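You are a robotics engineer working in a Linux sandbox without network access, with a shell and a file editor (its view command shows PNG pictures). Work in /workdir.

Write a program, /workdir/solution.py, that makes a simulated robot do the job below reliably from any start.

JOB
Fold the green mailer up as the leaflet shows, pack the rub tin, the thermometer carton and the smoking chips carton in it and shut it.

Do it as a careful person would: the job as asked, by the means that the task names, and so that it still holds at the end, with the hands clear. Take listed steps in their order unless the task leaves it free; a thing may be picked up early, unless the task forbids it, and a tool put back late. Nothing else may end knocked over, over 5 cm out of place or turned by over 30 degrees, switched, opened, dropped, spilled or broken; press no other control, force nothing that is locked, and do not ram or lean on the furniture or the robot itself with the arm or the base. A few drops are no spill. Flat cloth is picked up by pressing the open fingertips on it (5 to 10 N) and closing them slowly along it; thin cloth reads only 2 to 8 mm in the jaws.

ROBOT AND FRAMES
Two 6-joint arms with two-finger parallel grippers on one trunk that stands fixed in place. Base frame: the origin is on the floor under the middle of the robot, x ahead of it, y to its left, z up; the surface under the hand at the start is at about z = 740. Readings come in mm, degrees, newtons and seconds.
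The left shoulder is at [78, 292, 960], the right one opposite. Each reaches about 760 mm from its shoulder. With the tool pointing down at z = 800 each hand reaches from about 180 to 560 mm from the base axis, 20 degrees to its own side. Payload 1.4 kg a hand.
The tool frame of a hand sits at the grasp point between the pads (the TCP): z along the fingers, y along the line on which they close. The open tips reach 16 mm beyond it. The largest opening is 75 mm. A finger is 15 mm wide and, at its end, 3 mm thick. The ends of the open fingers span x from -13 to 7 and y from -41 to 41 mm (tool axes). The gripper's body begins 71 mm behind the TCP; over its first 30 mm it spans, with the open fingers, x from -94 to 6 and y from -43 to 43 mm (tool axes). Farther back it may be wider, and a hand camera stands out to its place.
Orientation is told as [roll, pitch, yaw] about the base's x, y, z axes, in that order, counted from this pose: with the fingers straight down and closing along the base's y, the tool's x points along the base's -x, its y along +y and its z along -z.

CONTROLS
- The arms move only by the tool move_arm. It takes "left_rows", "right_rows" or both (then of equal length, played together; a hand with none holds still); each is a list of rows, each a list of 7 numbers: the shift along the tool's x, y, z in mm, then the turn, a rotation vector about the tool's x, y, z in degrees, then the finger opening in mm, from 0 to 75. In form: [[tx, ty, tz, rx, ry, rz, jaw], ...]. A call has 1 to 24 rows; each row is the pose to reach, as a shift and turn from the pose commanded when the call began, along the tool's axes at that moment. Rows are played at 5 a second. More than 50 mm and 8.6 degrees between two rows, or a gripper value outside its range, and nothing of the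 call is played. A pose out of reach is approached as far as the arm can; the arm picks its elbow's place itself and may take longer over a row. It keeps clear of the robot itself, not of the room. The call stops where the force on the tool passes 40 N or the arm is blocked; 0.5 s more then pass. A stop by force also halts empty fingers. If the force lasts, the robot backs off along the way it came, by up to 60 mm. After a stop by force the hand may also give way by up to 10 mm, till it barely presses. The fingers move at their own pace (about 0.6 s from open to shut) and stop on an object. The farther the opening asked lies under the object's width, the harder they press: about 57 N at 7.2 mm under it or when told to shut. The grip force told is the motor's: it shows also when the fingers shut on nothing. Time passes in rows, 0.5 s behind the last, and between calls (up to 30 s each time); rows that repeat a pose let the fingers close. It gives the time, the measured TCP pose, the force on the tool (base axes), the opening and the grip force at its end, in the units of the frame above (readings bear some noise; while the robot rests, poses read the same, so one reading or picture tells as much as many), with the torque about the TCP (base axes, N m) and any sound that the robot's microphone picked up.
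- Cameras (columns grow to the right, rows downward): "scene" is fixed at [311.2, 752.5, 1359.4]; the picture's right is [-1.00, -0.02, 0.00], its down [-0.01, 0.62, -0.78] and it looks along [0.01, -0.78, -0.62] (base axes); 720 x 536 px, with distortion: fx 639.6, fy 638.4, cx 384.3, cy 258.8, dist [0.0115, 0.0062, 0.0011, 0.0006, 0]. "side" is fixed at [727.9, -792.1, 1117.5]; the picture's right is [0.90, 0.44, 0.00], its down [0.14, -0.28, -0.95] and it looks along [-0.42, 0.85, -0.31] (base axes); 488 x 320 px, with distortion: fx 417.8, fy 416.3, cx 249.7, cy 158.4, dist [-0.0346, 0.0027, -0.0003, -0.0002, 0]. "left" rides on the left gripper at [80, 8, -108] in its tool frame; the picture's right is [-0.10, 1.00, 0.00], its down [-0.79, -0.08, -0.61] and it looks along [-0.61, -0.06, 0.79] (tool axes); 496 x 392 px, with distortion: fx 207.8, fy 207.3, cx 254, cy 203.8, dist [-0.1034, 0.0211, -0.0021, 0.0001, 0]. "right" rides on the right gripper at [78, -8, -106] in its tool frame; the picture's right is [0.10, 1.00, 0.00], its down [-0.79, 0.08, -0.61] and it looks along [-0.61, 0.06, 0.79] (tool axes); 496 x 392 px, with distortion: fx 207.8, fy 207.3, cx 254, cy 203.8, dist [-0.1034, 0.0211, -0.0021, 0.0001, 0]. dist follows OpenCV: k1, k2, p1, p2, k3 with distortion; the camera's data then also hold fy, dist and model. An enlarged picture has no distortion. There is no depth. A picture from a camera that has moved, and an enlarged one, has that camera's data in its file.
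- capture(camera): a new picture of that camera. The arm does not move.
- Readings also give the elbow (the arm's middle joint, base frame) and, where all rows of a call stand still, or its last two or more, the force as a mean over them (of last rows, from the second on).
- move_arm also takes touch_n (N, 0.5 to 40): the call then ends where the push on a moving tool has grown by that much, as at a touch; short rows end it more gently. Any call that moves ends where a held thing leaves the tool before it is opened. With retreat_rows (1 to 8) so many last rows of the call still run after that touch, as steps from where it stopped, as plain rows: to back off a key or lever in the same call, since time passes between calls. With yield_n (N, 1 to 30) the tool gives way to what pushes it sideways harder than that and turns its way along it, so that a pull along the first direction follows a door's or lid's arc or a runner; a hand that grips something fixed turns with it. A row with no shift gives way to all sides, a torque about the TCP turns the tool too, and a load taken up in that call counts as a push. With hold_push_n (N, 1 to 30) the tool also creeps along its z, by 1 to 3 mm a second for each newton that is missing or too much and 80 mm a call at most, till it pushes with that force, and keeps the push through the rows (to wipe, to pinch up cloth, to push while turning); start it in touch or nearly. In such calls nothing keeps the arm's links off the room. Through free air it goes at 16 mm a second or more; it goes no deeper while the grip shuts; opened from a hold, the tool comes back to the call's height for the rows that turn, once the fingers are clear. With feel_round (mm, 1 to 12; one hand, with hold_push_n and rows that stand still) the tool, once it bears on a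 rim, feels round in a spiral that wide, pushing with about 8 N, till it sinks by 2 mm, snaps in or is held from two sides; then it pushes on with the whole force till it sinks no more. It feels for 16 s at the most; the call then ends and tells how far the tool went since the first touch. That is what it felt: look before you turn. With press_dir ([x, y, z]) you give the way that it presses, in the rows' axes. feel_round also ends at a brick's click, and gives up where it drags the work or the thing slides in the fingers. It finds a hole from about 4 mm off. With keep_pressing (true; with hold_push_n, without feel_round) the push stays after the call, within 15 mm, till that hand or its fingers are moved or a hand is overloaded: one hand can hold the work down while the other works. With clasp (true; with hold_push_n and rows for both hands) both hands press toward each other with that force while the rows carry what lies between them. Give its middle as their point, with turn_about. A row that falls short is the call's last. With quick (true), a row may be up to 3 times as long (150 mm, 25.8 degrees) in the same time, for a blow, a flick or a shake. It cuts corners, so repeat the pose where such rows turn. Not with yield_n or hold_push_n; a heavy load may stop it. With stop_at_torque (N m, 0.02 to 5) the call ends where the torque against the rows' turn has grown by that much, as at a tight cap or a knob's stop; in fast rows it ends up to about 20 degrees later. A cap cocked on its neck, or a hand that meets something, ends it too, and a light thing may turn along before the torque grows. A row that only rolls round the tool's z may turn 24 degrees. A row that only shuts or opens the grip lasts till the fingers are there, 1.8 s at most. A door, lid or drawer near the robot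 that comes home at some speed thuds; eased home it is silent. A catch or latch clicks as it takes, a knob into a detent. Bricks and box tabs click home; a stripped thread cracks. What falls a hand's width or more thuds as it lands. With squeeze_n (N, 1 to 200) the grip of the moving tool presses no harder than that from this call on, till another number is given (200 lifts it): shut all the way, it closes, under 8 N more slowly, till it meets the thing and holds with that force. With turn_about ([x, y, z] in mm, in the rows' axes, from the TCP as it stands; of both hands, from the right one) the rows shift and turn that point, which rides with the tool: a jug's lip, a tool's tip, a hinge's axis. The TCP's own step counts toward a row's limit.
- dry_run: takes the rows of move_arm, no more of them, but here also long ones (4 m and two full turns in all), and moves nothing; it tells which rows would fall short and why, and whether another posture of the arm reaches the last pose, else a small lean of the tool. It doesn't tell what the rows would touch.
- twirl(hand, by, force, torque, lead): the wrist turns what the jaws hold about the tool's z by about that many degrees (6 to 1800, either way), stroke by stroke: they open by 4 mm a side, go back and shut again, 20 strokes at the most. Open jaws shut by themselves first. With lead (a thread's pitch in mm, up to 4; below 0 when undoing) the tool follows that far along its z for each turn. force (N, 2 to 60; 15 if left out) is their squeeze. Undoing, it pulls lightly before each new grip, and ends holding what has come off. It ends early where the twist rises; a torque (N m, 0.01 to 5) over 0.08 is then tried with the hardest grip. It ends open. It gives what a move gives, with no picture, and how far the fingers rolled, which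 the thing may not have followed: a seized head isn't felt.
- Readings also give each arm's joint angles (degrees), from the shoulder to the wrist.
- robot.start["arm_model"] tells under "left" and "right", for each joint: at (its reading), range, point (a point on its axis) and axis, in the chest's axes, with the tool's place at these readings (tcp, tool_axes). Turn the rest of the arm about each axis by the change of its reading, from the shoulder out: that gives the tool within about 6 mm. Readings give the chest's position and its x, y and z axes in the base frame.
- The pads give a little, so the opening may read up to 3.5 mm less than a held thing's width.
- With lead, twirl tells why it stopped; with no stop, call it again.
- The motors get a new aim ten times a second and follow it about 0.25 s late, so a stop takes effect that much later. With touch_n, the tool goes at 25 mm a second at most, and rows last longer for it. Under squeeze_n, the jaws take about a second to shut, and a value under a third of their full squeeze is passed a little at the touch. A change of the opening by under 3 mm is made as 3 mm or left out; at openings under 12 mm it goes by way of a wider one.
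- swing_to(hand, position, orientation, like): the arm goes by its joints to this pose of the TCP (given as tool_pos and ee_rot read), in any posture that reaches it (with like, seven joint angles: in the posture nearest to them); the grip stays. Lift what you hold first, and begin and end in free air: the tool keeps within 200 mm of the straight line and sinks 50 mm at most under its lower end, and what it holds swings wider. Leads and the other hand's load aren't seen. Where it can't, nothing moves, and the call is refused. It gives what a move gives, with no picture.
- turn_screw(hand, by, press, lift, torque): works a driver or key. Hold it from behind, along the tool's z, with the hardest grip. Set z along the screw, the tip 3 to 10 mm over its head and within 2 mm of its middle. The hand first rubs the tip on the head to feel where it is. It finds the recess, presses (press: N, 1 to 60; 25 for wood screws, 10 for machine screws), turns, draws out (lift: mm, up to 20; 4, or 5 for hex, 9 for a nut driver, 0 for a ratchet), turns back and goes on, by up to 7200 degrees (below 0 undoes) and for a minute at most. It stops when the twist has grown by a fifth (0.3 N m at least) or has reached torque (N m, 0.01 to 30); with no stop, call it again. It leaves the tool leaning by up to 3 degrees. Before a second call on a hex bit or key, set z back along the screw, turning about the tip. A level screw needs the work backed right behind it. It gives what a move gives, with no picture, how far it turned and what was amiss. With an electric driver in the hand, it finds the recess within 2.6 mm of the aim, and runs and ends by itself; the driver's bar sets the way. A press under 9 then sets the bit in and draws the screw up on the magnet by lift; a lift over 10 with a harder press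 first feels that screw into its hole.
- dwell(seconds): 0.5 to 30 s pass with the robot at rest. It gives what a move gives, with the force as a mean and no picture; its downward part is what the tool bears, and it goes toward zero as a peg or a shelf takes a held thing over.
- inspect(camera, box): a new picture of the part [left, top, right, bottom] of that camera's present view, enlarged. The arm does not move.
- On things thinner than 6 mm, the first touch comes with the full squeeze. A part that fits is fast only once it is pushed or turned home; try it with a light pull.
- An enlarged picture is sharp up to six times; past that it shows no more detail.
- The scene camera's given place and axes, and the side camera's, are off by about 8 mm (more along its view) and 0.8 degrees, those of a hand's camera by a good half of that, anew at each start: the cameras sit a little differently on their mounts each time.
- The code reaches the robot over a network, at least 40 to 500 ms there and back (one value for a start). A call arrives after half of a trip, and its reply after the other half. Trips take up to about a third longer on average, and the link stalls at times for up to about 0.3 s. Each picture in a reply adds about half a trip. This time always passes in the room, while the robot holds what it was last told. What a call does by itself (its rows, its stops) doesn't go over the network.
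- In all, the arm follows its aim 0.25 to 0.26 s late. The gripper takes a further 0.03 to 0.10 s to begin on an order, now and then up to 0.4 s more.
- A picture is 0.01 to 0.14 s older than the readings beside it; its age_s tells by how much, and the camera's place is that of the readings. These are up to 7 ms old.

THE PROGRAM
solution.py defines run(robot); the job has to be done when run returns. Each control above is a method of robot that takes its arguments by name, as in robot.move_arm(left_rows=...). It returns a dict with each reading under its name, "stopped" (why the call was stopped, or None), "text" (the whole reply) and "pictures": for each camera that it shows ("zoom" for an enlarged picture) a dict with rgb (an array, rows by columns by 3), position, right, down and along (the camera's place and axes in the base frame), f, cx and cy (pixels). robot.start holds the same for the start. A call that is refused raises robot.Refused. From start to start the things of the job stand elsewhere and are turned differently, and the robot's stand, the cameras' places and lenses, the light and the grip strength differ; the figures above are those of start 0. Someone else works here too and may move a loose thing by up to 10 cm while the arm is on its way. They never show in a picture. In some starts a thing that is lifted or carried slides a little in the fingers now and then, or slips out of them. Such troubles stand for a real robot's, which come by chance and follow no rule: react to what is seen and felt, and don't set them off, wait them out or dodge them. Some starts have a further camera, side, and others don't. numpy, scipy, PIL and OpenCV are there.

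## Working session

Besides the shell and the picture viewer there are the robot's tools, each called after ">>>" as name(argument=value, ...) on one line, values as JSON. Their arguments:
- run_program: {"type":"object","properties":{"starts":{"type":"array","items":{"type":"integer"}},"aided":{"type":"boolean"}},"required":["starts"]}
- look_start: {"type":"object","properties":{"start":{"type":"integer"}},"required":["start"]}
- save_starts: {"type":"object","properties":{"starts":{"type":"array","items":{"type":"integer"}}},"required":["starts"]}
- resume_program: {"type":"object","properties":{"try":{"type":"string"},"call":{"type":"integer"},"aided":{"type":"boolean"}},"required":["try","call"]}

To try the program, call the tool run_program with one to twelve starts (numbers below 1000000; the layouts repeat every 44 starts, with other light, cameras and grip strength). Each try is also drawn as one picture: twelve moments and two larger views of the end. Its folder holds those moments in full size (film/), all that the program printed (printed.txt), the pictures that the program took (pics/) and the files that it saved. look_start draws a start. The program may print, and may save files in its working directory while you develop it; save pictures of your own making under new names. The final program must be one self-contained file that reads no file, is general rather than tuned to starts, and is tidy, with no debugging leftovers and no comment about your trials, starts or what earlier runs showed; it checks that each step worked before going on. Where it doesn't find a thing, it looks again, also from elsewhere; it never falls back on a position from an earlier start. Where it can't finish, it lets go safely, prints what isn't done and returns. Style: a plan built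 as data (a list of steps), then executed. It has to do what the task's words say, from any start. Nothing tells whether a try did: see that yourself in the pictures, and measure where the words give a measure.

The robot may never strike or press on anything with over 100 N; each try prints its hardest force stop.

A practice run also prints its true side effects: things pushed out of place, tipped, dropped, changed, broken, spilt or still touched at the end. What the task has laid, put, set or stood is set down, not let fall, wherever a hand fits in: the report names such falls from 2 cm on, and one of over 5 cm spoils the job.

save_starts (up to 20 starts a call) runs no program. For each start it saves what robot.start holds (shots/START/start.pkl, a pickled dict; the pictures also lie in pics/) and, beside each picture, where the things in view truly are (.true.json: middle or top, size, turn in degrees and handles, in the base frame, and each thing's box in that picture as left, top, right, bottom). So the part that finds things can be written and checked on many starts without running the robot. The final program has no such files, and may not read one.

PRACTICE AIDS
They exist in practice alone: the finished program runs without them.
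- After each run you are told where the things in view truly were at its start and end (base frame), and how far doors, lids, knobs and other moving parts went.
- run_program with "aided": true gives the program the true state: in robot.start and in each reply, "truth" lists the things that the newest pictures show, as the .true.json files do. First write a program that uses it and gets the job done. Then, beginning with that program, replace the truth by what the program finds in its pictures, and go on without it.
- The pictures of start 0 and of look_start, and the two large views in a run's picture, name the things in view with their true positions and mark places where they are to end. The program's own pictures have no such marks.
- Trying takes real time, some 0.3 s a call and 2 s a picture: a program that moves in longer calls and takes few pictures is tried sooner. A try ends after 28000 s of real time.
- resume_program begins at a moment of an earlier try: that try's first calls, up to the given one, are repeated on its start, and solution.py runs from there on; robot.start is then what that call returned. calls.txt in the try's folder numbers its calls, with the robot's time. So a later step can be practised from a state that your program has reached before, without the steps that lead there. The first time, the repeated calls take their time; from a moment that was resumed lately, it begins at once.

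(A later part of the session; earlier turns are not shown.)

```bash
cd /workdir && ls && ls exp && wc -l exp/base.py exp/kin.py exp/vis.py exp/model.py exp/fit.py exp/rig.py exp/lid.py exp/e22.py exp/e25.py exp/e28.py
```

```text
__pycache__
box.start
check.py
empty.state
env.py
exp
fit1.pkl
grid.py
lg.sh
lgb.sh
lgs.sh
loc
loc.py
mk.sh
mkx.sh
mock.py
pics
plan.py
press_fit.pkl
runs
shots
sim.py
solution.py
src
start0
tmp1.py
tmp10.py
tmp11.py
tmp2.py
tmp3.py
tmp4.py
tmp5.py
tmp6.py
tmp7.py
tmp8.py
tmp9.py
topview.py
util.py
v
base.py
cal.py
e1.py
e10.py
e11.py
e12.py
e13.py
e14.py
e15.py
e16.py
e17.py
e18.py
e18a.py
e18b.py
e19.py
e19a.py
e2.py
e20.py
e20a.py
e21.py
e22.py
e23.py
e24.py
e25.py
e26.py
e27.py
e28.py
e29.py
e3.py
e30.py
e4.py
e5.py
e6.py
e7.py
e8.py
e9.py
fit.py
kin.py
lid.py
model.py
ops.py
rig.py
s17.py
s18.py
s19.py
s20.py
t.py
vis.py
   60 exp/base.py
   39 exp/kin.py
   66 exp/vis.py
   22 exp/model.py
   73 exp/fit.py
  298 exp/rig.py
   63 exp/lid.py
   41 exp/e22.py
   25 exp/e25.py
   17 exp/e28.py
  704 total
Run 032 (e20 real): walls 80/81 (k.state call 83), front ears OK, back ear push too LOW (finger gets under ear, wall sags 63->34). drag() didn't move. Roll reached row90,rwt61,riw118, no click (ridge must go down; ear corners lift it when walls lean). Idea: hold = clamp BACK EAR (keeps back wall upright).
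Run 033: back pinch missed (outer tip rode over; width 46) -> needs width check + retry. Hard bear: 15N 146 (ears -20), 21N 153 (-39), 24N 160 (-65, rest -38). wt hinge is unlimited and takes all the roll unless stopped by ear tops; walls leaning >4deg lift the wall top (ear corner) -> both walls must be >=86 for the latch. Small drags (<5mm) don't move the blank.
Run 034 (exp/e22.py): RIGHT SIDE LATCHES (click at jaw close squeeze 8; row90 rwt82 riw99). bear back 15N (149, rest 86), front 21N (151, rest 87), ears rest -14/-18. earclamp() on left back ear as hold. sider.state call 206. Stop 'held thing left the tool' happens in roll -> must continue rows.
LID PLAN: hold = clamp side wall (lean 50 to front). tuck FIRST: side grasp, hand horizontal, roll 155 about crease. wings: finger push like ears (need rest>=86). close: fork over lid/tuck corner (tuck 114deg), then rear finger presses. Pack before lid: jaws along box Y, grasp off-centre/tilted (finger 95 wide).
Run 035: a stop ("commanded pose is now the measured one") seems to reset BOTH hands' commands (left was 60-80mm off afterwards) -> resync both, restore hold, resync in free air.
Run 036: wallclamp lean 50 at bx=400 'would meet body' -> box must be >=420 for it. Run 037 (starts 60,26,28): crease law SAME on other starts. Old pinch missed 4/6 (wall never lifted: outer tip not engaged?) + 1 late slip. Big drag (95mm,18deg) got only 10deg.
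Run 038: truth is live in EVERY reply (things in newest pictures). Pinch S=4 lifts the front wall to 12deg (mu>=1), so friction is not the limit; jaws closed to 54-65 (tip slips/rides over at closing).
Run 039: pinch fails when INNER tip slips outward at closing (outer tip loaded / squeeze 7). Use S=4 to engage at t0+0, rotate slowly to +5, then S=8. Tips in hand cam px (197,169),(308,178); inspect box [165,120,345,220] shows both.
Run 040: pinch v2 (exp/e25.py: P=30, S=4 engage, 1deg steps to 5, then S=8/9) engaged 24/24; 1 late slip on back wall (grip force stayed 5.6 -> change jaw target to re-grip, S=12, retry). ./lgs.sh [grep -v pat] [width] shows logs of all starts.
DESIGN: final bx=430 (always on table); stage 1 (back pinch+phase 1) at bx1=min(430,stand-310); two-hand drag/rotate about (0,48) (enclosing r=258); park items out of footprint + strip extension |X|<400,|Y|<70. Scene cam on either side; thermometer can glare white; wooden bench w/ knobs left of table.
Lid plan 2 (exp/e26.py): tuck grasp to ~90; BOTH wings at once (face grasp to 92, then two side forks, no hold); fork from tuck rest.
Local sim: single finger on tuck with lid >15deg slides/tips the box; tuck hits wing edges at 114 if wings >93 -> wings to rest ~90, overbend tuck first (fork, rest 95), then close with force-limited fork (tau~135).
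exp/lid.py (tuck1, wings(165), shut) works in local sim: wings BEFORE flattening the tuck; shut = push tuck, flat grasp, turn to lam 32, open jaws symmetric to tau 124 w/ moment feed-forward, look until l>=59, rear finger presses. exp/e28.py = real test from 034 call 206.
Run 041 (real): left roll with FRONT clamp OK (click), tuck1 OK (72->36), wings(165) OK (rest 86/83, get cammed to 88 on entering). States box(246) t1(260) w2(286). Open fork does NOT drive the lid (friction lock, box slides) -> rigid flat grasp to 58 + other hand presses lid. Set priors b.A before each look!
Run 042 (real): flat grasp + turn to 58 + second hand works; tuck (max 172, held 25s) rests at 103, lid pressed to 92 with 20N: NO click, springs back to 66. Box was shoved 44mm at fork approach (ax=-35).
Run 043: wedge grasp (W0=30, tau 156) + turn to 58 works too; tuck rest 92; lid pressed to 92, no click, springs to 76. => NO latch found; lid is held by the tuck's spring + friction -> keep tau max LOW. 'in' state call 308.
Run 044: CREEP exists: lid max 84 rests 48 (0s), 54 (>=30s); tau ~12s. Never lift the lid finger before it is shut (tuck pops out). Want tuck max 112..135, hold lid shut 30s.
```

```bash
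cd /workdir && cat exp/base.py exp/kin.py exp/vis.py exp/model.py exp/fit.py
```

```text
import numpy as np, pickle, time, cv2
from scipy.spatial.transform import Rotation as Rot
np.set_printoptions(precision=1,suppress=True,linewidth=200)
R0=np.diag([-1.,1,-1])
def pose(p,R):
    T=np.eye(4); T[:3,:3]=R; T[:3,3]=p; return T
def rot(ax,deg):
    v={'x':(1,0,0),'y':(0,1,0),'z':(0,0,1)}[ax] if isinstance(ax,str) else np.array(ax)/np.linalg.norm(ax)
    return Rot.from_rotvec(np.array(v,float)*np.radians(deg)).as_matrix()
def rpy(r,p,y): return rot('z',y)@rot('y',p)@rot('x',r)@R0
def read_pose(r,s): return pose(r[s+'_tool_pos'],rpy(*r[s+'_ee_rot']))
def rv(R): return np.degrees(Rot.from_matrix(R).as_rotvec())
def interp(A,B,t):
    return pose(A[:3,3]*(1-t)+B[:3,3]*t, A[:3,:3]@Rot.from_rotvec(np.radians(rv(A[:3,:3].T@B[:3,:3]))*t).as_matrix())
class Bot:
    def __init__(s,robot):
        s.r=robot; s.last=robot.start; s.log=[]
        s.cmd={h:read_pose(robot.start,h) for h in ('left','right')}
        s.jaw={h:(0 if robot.start[h+'_width']<1 else min(75,robot.start[h+'_width'])) for h in ('left','right')}
    def meas(s,h): return read_pose(s.last,h)
    def rows(s,paths,**kw):
        n=len(next(iter(paths.values())))
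        for i in range(0,n,24):
            a={}
            for h,p in paths.items():
                inv=np.linalg.inv(s.cmd[h])
                a[h+'_rows']=[[*map(float,(inv@T)[:3,3]),*map(float,rv((inv@T)[:3,:3])),float(j)] for T,j in p[i:i+24]]
            s.last=s.r.move_arm(**a,**kw)
            if s.last['stopped']:
                print('STOP',s.last['stopped'])
                for h in paths: s.cmd[h]=s.meas(h); s.jaw[h]=paths[h][i:i+24][-1][1]
                return s.last
            for h,p in paths.items(): s.cmd[h],s.jaw[h]=p[i:i+24][-1]
        return s.last
    def path(s,h,way,step=30,turn=7,jaw=None,n=None):
        out=[]; A=s.cmd[h]; j=s.jaw[h] if jaw is None else jaw
        for B in way:
            k=n or max(1,int(np.ceil(max(np.linalg.norm(A[:3,3]-B[:3,3])/step,np.linalg.norm(rv(A[:3,:3].T@B[:3,:3]))/turn))))
            out+=[(interp(A,B,(i+1)/k),j) for i in range(k)]; A=B
        return out
    def go(s,left=None,right=None,step=30,turn=7,jaw=None,hold=0,**kw):
        ps={h:s.path(h,w if isinstance(w,list) else [w],step,turn,jaw) for h,w in (('left',left),('right',right)) if w is not None}
        n=max(map(len,ps.values()))+hold
        for h in ps: ps[h]+= [ps[h][-1]]*(n-len(ps[h]))
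        return s.rows(ps,**kw)
    def show(s,h,tag=''):
        M=s.meas(h); C=s.cmd[h]
        print(tag,h,'t',s.last['time'],'pos',M[:3,3],'err',M[:3,3]-C[:3,3],rv(M[:3,:3]@C[:3,:3].T),'F',s.last.get(h+'_mean force',s.last[h+'_wrist_force']),'q',s.last[h+'_joint angles'],'w',s.last[h+'_width'])
    def angles(s,r=None,tag=''):
        r=r or s.last
        th=r.get('truth',[]); th=th['things'] if isinstance(th,dict) else th
        o=[]
        for t in th:
            if t['name']=='green mailer': o.insert(0,f"M{t['centre']} y{t['yaw']} t{t['tilt']}")
            elif 'now' in t and abs(t['now'])>0.5: o.append(f"{t['name'][13:]}={t['now']}")
        print(tag,'; '.join(o))
    def snap(s,cam,tag='',box=None):
        r=s.r.capture(camera=cam) if box is None else s.r.inspect(camera=cam,box=list(box))
        s.angles(r,tag); return r
def strip(r): return {k:v for k,v in r.items() if k not in('pictures',)}
SG={'left':1,'right':-1}
LIM=np.array([[-148,173],[-88,118],[2,175],[-88,88],[2,178],[-118,118]],float)
def chain(h):
    s=SG[h]
    pts=np.array([[60,300*s,919],[80,300*s,960],[80,300*s,1224],[325,300*s,1284],[325,300*s,1210],[325,300*s,1210]],float)
    axs=np.array([[0,0,-s],[0,1,0],[0,1,0],[0,1,0],[s,0,0],[0,0,s]],float)
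    return pts,axs
Q0=np.array([0,0,90,0,90,0.]); Q0[3]=90
def rotm(a,deg):
    t=np.radians(deg); K=np.array([[0,-a[2],a[1]],[a[2],0,-a[0]],[-a[1],a[0],0]])
    return np.eye(3)+np.sin(t)*K+(1-np.cos(t))*K@K
def fk(h,q,frames=False):
    pts,axs=chain(h); T=np.eye(4); F=[]
    for p,a,d in zip(pts,axs,np.array(q)-Q0):
        F.append((T[:3,:3]@p+T[:3,3],T[:3,:3]@a))
        R=rotm(a,d); T=T@pose(p-R@p,R)
    T=T@pose([281,300*SG[h],1043.7],R0)
    return (T,F) if frames else T
def ik(h,T):
    s=SG[h]; R=T[:3,:3]; W=T[:3,3]+R@np.array([-44,0,-166.3])
    v=W[:2]-[60,300*s]; az=np.arctan2(v[1],v[0]); u=np.array([np.cos(az),np.sin(az),0]); n=np.array([-u[1],u[0],0])
    z=R[:,2]; d=np.array([z@u,z[2]]); d/=np.linalg.norm(d)
    J=np.array([np.hypot(*v)-20,W[2]-960])-74*d
    L1,L2=264,np.hypot(245,60); D=np.linalg.norm(J)
    c=(L1*L1+D*D-L2*L2)/(2*L1*D)
    if abs(c)>1: return None
    a1=np.arctan2(J[1],J[0])+np.arccos(c); E=L1*np.array([np.cos(a1),np.sin(a1)])
    a2=np.arctan2(*(J-E)[::-1])-np.arctan2(60,245)
    q2=90-np.degrees(a1); q3=90-np.degrees(a2)-q2
    q4=np.degrees(a2)-np.degrees(np.arctan2(d[1],d[0])); q4=(q4+180)%360-180
    q5=90+s*np.degrees(np.arcsin(z@n))
    q=np.array([-s*np.degrees(az),q2,q3,q4,q5,0.])
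    Rr=fk(h,q)[:3,:3].T@R
    q[5]=-s*np.degrees(np.arctan2(Rr[1,0],Rr[0,0]))
    return q
def margin(h,T):
    q=ik(h,T)
    return -99 if q is None else float(min((q-LIM[:,0]).min(),(LIM[:,1]-q).min()))
def joints(r,h): return np.array(r[h+'_joint angles'])[[0,1,3,4,5,6]]
from scipy.optimize import least_squares
from scipy.spatial import cKDTree
from scipy import ndimage as ndi
HALF=[(0,-112.6),(4,-113.4),(7.4,-115.6),(9.7,-119),(10.5,-123),(91,-123),(91,-121.3),(112.6,-119.6),(137.5,-105.5),(137.5,-59),(133.8,-55.1),(133.8,-53),(165.4,-53),(165.4,-49.2),(240.5,-45.9),(240.5,45.9),(165.4,49.2),(165.4,53),(133.8,53),(133.8,55.1),(137.5,59),(137.5,105.5),(112.6,119.6),(91,121.3),(91,123.7),(82.8,123.7),(82.8,125.4),(96.7,128.4),(110.4,134.8),(127.8,148.7),(144.2,168.8),(144.2,194.8),(83,217),(83,223.7),(77.8,223.7),(77.2,268.4),(75.7,276),(71.4,282.7),(65,287),(57.3,288.6),(0,288.6)]
OUT=np.array(HALF+[(-x,y) for x,y in HALF[-2:0:-1]],float)
def dense(poly,step):
    P=[];N=[]
    for a,b in zip(poly,np.roll(poly,-1,0)):
        L=np.linalg.norm(b-a); k=max(1,int(round(L/step))); t=(b-a)/L
        for i in range(k): P.append(a+(b-a)*(i+.5)/k); N.append([t[1],-t[0]])
    return np.array(P),np.array(N)
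def camK(p):
    return np.array([[p['f'],0,p['cx']],[0,p.get('fy',p['f']),p['cy']],[0,0,1.]]), np.array(p.get('dist',np.zeros(5)),float)
def camT(p):
    u,_,vt=np.linalg.svd(np.stack([p['right'],p['down'],p['along']],1)); return pose(p['position'],u@vt)
def project(p,T,P):
    K,d=camK(p); Q=(np.asarray(P,float).reshape(-1,3)-T[:3,3])@T[:3,:3]
    z=np.maximum(Q[:,2],1); x,y=Q[:,0]/z,Q[:,1]/z; r2=np.minimum(x*x+y*y,4)
    k=1+d[0]*r2+d[1]*r2*r2+d[4]*r2**3
    xd=x*k+2*d[2]*x*y+d[3]*(r2+2*x*x); yd=y*k+d[2]*(r2+2*y*y)+2*d[3]*x*y
    return np.stack([K[0,0]*xd+K[0,2],K[1,1]*yd+K[1,2]],1)
def rays(p,uv):
    K,d=camK(p)
    x=cv2.undistortPointsIter(np.asarray(uv,float).reshape(-1,1,2),K,d,None,None,(3,30,1e-9)).reshape(-1,2)
    return np.c_[x,np.ones(len(x))]
def greenness(rgb):
    f=cv2.GaussianBlur(rgb.astype(np.float32),(0,0),0.7)
    return (f[...,1]-0.75*f[...,0]-0.25*f[...,2])/(f.sum(2)/3+20)
def twist(x): return pose(x[:3],Rot.from_rotvec(np.radians(x[3:6])).as_matrix())
def edge_points(p):
    g=greenness(p['rgb']); m=(g>0.2).astype(np.uint8)
    cs,_=cv2.findContours(m,cv2.RETR_EXTERNAL,cv2.CHAIN_APPROX_NONE)
    cs=[c[:,0] for c in cs if cv2.contourArea(c)>1500]
    if not cs: return np.zeros((0,2)),np.zeros((0,2))
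    uv=np.vstack(cs).astype(float); H,W=m.shape
    uv=uv[(uv[:,0]>3)&(uv[:,1]>3)&(uv[:,0]<W-4)&(uv[:,1]<H-4)]
    sm=cv2.GaussianBlur(m.astype(np.float32),(0,0),2); gy,gx=np.gradient(sm)
    at=lambda im,q: ndi.map_coordinates(im,[q[...,1],q[...,0]],order=1,mode='nearest')
    n=-np.stack([at(gx,uv),at(gy,uv)],1); n/=np.linalg.norm(n,axis=1,keepdims=True)+1e-9
    f=p['rgb'].astype(np.float32); lin=f[...,1]-0.75*f[...,0]-0.25*f[...,2]; lum=f.mean(2)
    ts=np.arange(-3,3.01,.5); q=uv[:,None]+ts[None,:,None]*n[:,None]
    pr=at(lin,q); hi=pr[:,:2].mean(1); lo=pr[:,-2:].mean(1)
    fr=np.clip((pr-lo[:,None])/np.maximum(hi-lo,1)[:,None],0,1)
    off=-3.25+0.5*fr.sum(1)
    ok=(at(lum,uv+5*n)>0.62*at(lum,uv-4*n))&(hi-lo>6)
    return (uv+off[:,None]*n)[ok],n[ok]
OP,ON=dense(OUT,1.0); OT=cKDTree(OP)
def fit_cam(p,T0,scales=(40,20,8,3,1.2,0.7)):
    uv,n=edge_points(p); d=rays(p,uv); d2=rays(p,uv+n); T=T0.copy()
    def hit(T,d):
        w=d@T[:3,:3].T; t=(3-T[2,3])/np.minimum(w[:,2],-1e-3); return T[:2,3]+w[:,:2]*t[:,None],t
    for s in scales:
        for it in range(4):
            P,t=hit(T,d); nn=hit(T,d2)[0]-P
            tg=np.c_[-n[:,1],n[:,0]]; tt=hit(T,rays(p,uv+tg))[0]-P; nrm=np.c_[tt[:,1],-tt[:,0]]; nrm*=np.sign((nrm*nn).sum(1))[:,None]; nrm/=np.linalg.norm(nrm,axis=1,keepdims=True)+1e-9
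            dd,ii=cKDTree(np.c_[OP,ON*s]).query(np.c_[P,nrm*s])
            mmpx=np.maximum(np.abs((nn*nrm).sum(1)),1e-3)
            ok=(t<700)&((nrm*ON[ii]).sum(1)>0.6)&(np.linalg.norm(P-OP[ii],axis=1)<3*s*np.maximum(mmpx,1)+1)
            if ok.sum()<30: return T,0,None
            def res(x):
                Q,_=hit(T@twist(x),d[ok]); return ((Q-OP[ii[ok]])*ON[ii[ok]]).sum(1)/mmpx[ok]
            r0=res(np.zeros(6)); J=np.stack([(res(np.eye(6)[k]*1e-3)-r0)/1e-3 for k in range(6)],1)
            w=1/(1+(r0/s)**2); A=J.T@(J*w[:,None]); 
            x=-np.linalg.solve(A+np.diag([1,1,1,9,9,9])*s*s*0.02,J.T@(w*r0)); T=T@twist(x)
    inl=np.abs(r0)<1.0
    return T,int(inl.sum()),dict(A=A,rms=float(np.std(r0[inl])),n=len(uv),uv=uv,P=hit(T,d[ok])[0],ii=ii[ok],r=r0,mmpx=mmpx[ok])
def _mir(P): return [(-x,y) for x,y in P[::-1]]
def _sym(P): return P+_mir(P)
# name: parent, hinge point, outward direction, outline in the flat blank
PANELS={'base':(None,None,None,_sym([(93.2,-51.5),(93.2,51.5)])),
 'fw':('base',(0,-51.5),(0,-1),_sym([(90,-123),(90,-51.5)])),
 'bw':('base',(0,51.5),(0,1),_sym([(90,51.5),(90,122.5)])),
 'l':('bw',(0,122.5),(0,1),_sym([(82,122.5),(82,222.2)])),
 'tf':('l',(0,222.2),(0,1),_sym([(77.7,222.2),(77.2,268.4),(75.7,276),(71.4,282.7),(65,287),(57.3,288.6)]))}
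for _s,_n in ((1,'r'),(-1,'l')):
    for _k,_par,_x,_P in (('fe','fw',90,[(90,-121.3),(112.6,-119.6),(137.5,-105.5),(137.5,-59),(133.8,-55.1),(90,-55.1)]),
      ('be','bw',90,[(90,55.1),(133.8,55.1),(137.5,59),(137.5,105.5),(112.6,119.6),(90,121.3)]),
      ('lw','l',82,[(82,125.2),(96.7,128.4),(110.4,134.8),(127.8,148.7),(144.2,168.8),(144.2,194.8),(82,217.3)]),
      ('ow','base',93.2,[(93.2,-53),(164.3,-53),(164.3,53),(93.2,53)]),
      ('wt',_n+'ow',164.3,[(164.3,-49.2),(171.2,-49),(171.2,49),(164.3,49.2)]),
      ('iw',_n+'wt',171.2,[(171.2,-49),(240.5,-45.9),(240.5,45.9),(171.2,49)])):
        PANELS[_n+_k]=(_par,(_s*_x,0),(_s,0),_P if _s>0 else _mir(_P))
def frames(ang):
    F={'base':np.eye(4)}
    for n,(par,p,u,_) in PANELS.items():
        if par:
            R=rotm(np.array([u[1],-u[0],0.]),ang.get(n,0)); c=np.array([*p,1.5]); F[n]=F[par]@pose(c-R@c,R)
    return F
NAMES=list(PANELS); HINGES=NAMES[1:]
def lineage(n): return [] if n=='base' else [n]+lineage(PANELS[n][0])
MOVES=np.array([[j in lineage(n) for j in HINGES] for n in NAMES])
def _samples():
    P=[];N=[];K=[]
    for k,n in enumerate(NAMES):
        p,nn=dense(np.array(PANELS[n][3],float),3.0); P+=list(p);N+=list(nn);K+=[k]*len(p)
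    return np.array(P),np.array(N),np.array(K)
EP,EN,EK=_samples()
def at(im,q): return ndi.map_coordinates(im,[q[...,1],q[...,0]],order=1,mode='nearest')
class View:
    def __init__(s,p,T,pivot=None,slack=(2.5,.8)):
        s.p=p; s.T=T; s.pivot=T[:3,3] if pivot is None else pivot; s.slack=slack
        f=cv2.GaussianBlur(p['rgb'].astype(np.float32),(0,0),0.7); s.lin=f[...,1]-0.75*f[...,0]-0.25*f[...,2]
        s.g=np.clip((s.lin/(f.mean(2)+20)-.1)/.2,0,1); s.lum=f.mean(2)
        s.gy,s.gx=np.gradient(cv2.GaussianBlur(s.g,(0,0),1.2))
def covered(C,P,Fs):
    """Whether the rays from C through the points P meet a panel."""
    hit=np.zeros(len(P),bool)
    for n,F in Fs.items():
        c=(C-F[:3,3])@F[:3,:3]; d=(P-C)@F[:3,:3]; A=np.array(PANELS[n][3],float); D=np.roll(A,-1,0)-A
        t=((3. if c[2]>1.5 else 0.)-c[2])/np.where(np.abs(d[:,2])<1e-6,1e-6,d[:,2]); Q=c[:2]+d[:,:2]*t[:,None]
        hit|=(t>0)&(D[:,0]*(Q[:,None,1]-A[:,1])-D[:,1]*(Q[:,None,0]-A[:,0])>=0).all(1)
    return hit
def silhouette(v,T,Fs):
    """Points of the model's outline as the camera at T (box frame) sees it: place, panel, pixel, outward normal."""
    M=np.array([Fs[n] for n in NAMES])[EK]; R=M[:,:3,:3]; C=T[:3,3]
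    h=((C-M[:,:3,3])*R[:,:,2]).sum(1)-1.5
    P=np.einsum('nij,nj->ni',R,np.c_[EP,np.where(h>0,3.,0.)])+M[:,:3,3]
    N=np.einsum('nij,nj->ni',R[:,:,:2],EN); Q=(P-C)@T[:3,:3]; u=project(v.p,T,P); H,W=v.g.shape; dist=np.linalg.norm(Q,axis=1)
    ok=(Q[:,2]>15)&(np.hypot(Q[:,0],Q[:,1])<1.7*Q[:,2])&(u[:,0]>3)&(u[:,1]>3)&(u[:,0]<W-4)&(u[:,1]<H-4)&(np.abs(h)>.1*dist)
    P,N,R,u,dist,k=P[ok],N[ok],R[ok],u[ok],dist[ok],EK[ok]
    tg=np.cross(R[:,:,2],N); m=np.cross(tg,P-C); m/=np.linalg.norm(m,axis=1)[:,None]; m*=np.sign((m*N).sum(1))[:,None]
    px=(dist/v.p['f'])[:,None]; ok=~covered(C,P+m*px*1.5,Fs)&~covered(C,P+m*px*4,Fs)
    P,k,u,tg,m=P[ok],k[ok],u[ok],tg[ok],m[ok]
    t=project(v.p,T,P+tg)-u; size=np.linalg.norm(t,axis=1); n=np.c_[t[:,1],-t[:,0]]/size[:,None]; n*=np.sign((n*(project(v.p,T,P+m)-u)).sum(1))[:,None]
    return P,k,u,n,np.clip(size,.2,1.5)
def match(v,u,n,reach):
    """Distance along each normal to the nearest edge of the green card that runs the same way."""
    ts=np.arange(-reach,reach+.1,1.); q=u[:,None]+ts[None,:,None]*n[:,None]; H,W=v.g.shape
    gx,gy=at(v.gx,q),at(v.gy,q); d=-(gx*n[:,:1]+gy*n[:,1:]); g=at(v.g,q)
    cross=(g[:,:-1]>=.5)&(g[:,1:]<.5)&(d[:,1:]>.07)&(d[:,1:]>.85*np.hypot(gx,gy)[:,1:])&(q[:,1:].min(2)>2)&(q[:,1:,0]<W-3)&(q[:,1:,1]<H-3)
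    i=np.where(cross,np.abs(ts[:-1]+.5),1e3).argmin(1); ok=cross.any(1); t=ts[i]+.5
    pr=at(v.lin,u[:,None]+(t[:,None]+np.arange(-3,3.01,.5))[...,None]*n[:,None]); hi=pr[:,:2].mean(1); lo=pr[:,-2:].mean(1)
    return t-3.25+.5*np.clip((pr-lo[:,None])/np.maximum(hi-lo,1)[:,None],0,1).sum(1),ok&(hi-lo>3)
def fit_model(views,B,ang,free={},slack=(8,3),scales=(12,6,3,1.5,.8)):
    """Fits the mailer's place, the hinges in free (name: spread) and the small errors of the cameras' places."""
    js=[HINGES.index(n) for n in free]; na=3+len(js); x=np.zeros(na+6*len(views))
    sig=np.r_[slack[0],slack[0],slack[1],list(free.values()),[t for v in views for t in np.repeat(v.slack,3)]]
    def unpack():
        A=dict(ang); A.update({n:ang.get(n,0)+x[3+i] for i,n in enumerate(free)}); Ds=[]
        for i,v in enumerate(views):
            D=twist(x[na+6*i:na+6*i+6]); D[:3,3]+=v.pivot-D[:3,:3]@v.pivot; Ds.append(D)
        return B@twist([x[0],x[1],0,0,0,x[2]]),A,Ds
    for sc in scales:
        for it in range(3):
            Bn,A,Ds=unpack(); Fs=frames(A); iB=np.linalg.inv(Bn); Hs=np.diag(1/sig**2); g=-x/sig**2; good=np.zeros(len(NAMES)); seen=np.zeros(len(NAMES))
            for i,(v,D) in enumerate(zip(views,Ds)):
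                T=iB@D@v.T; P,k,u,n,w=silhouette(v,T,Fs)
                if len(P)<5: continue
                r,ok=match(v,u,n,int(2.5*sc+2)); hit=ok&(np.abs(r)<1.3)
                good+=np.bincount(k,hit,len(NAMES)); seen+=np.bincount(k,None,len(NAMES))
                P,k,u,n,w,r=P[ok],k[ok],u[ok],n[ok],w[ok],r[ok]
                G=np.stack([((project(v.p,T,P+e*.1)-u)*n).sum(1)/.1 for e in np.eye(3)],1); J=np.zeros((len(P),len(x))); rad=np.pi/180
                J[:,:2]=G[:,:2]; J[:,2]=np.cross(P,G)[:,2]*rad
                for c,j in enumerate(js):
                    par,p,d,_=PANELS[HINGES[j]]; F=Fs[par]
                    J[:,3+c]=MOVES[k,j]*(np.cross(P-(F@[*p,1.5,1])[:3],G)@(F[:3,:3]@[d[1],-d[0],0]))*rad
                Gw=G@Bn[:3,:3].T; J[:,na+6*i:na+6*i+3]=-Gw; J[:,na+6*i+3:na+6*i+6]=-np.cross(P@Bn[:3,:3].T+Bn[:3,3]-v.pivot,Gw)*rad
                w=w/(1+(r/sc)**2)**2/(2*max(sc/2,.8))**2; Hs+=J.T@(J*w[:,None]); g+=J.T@(w*r)
            x+=np.linalg.solve(Hs,g)
    Bn,A,Ds=unpack(); sd=np.sqrt(np.diag(np.linalg.inv(Hs)))
    return dict(B=Bn,ang=A,D=Ds,good=dict(zip(NAMES,good)),seen=dict(zip(NAMES,seen)),n=int(good.sum()),of=int(seen.sum()),sd=dict(zip(free,sd[3:na])),sdB=sd[:3],cost=float((x**2/sig**2).sum()))
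```

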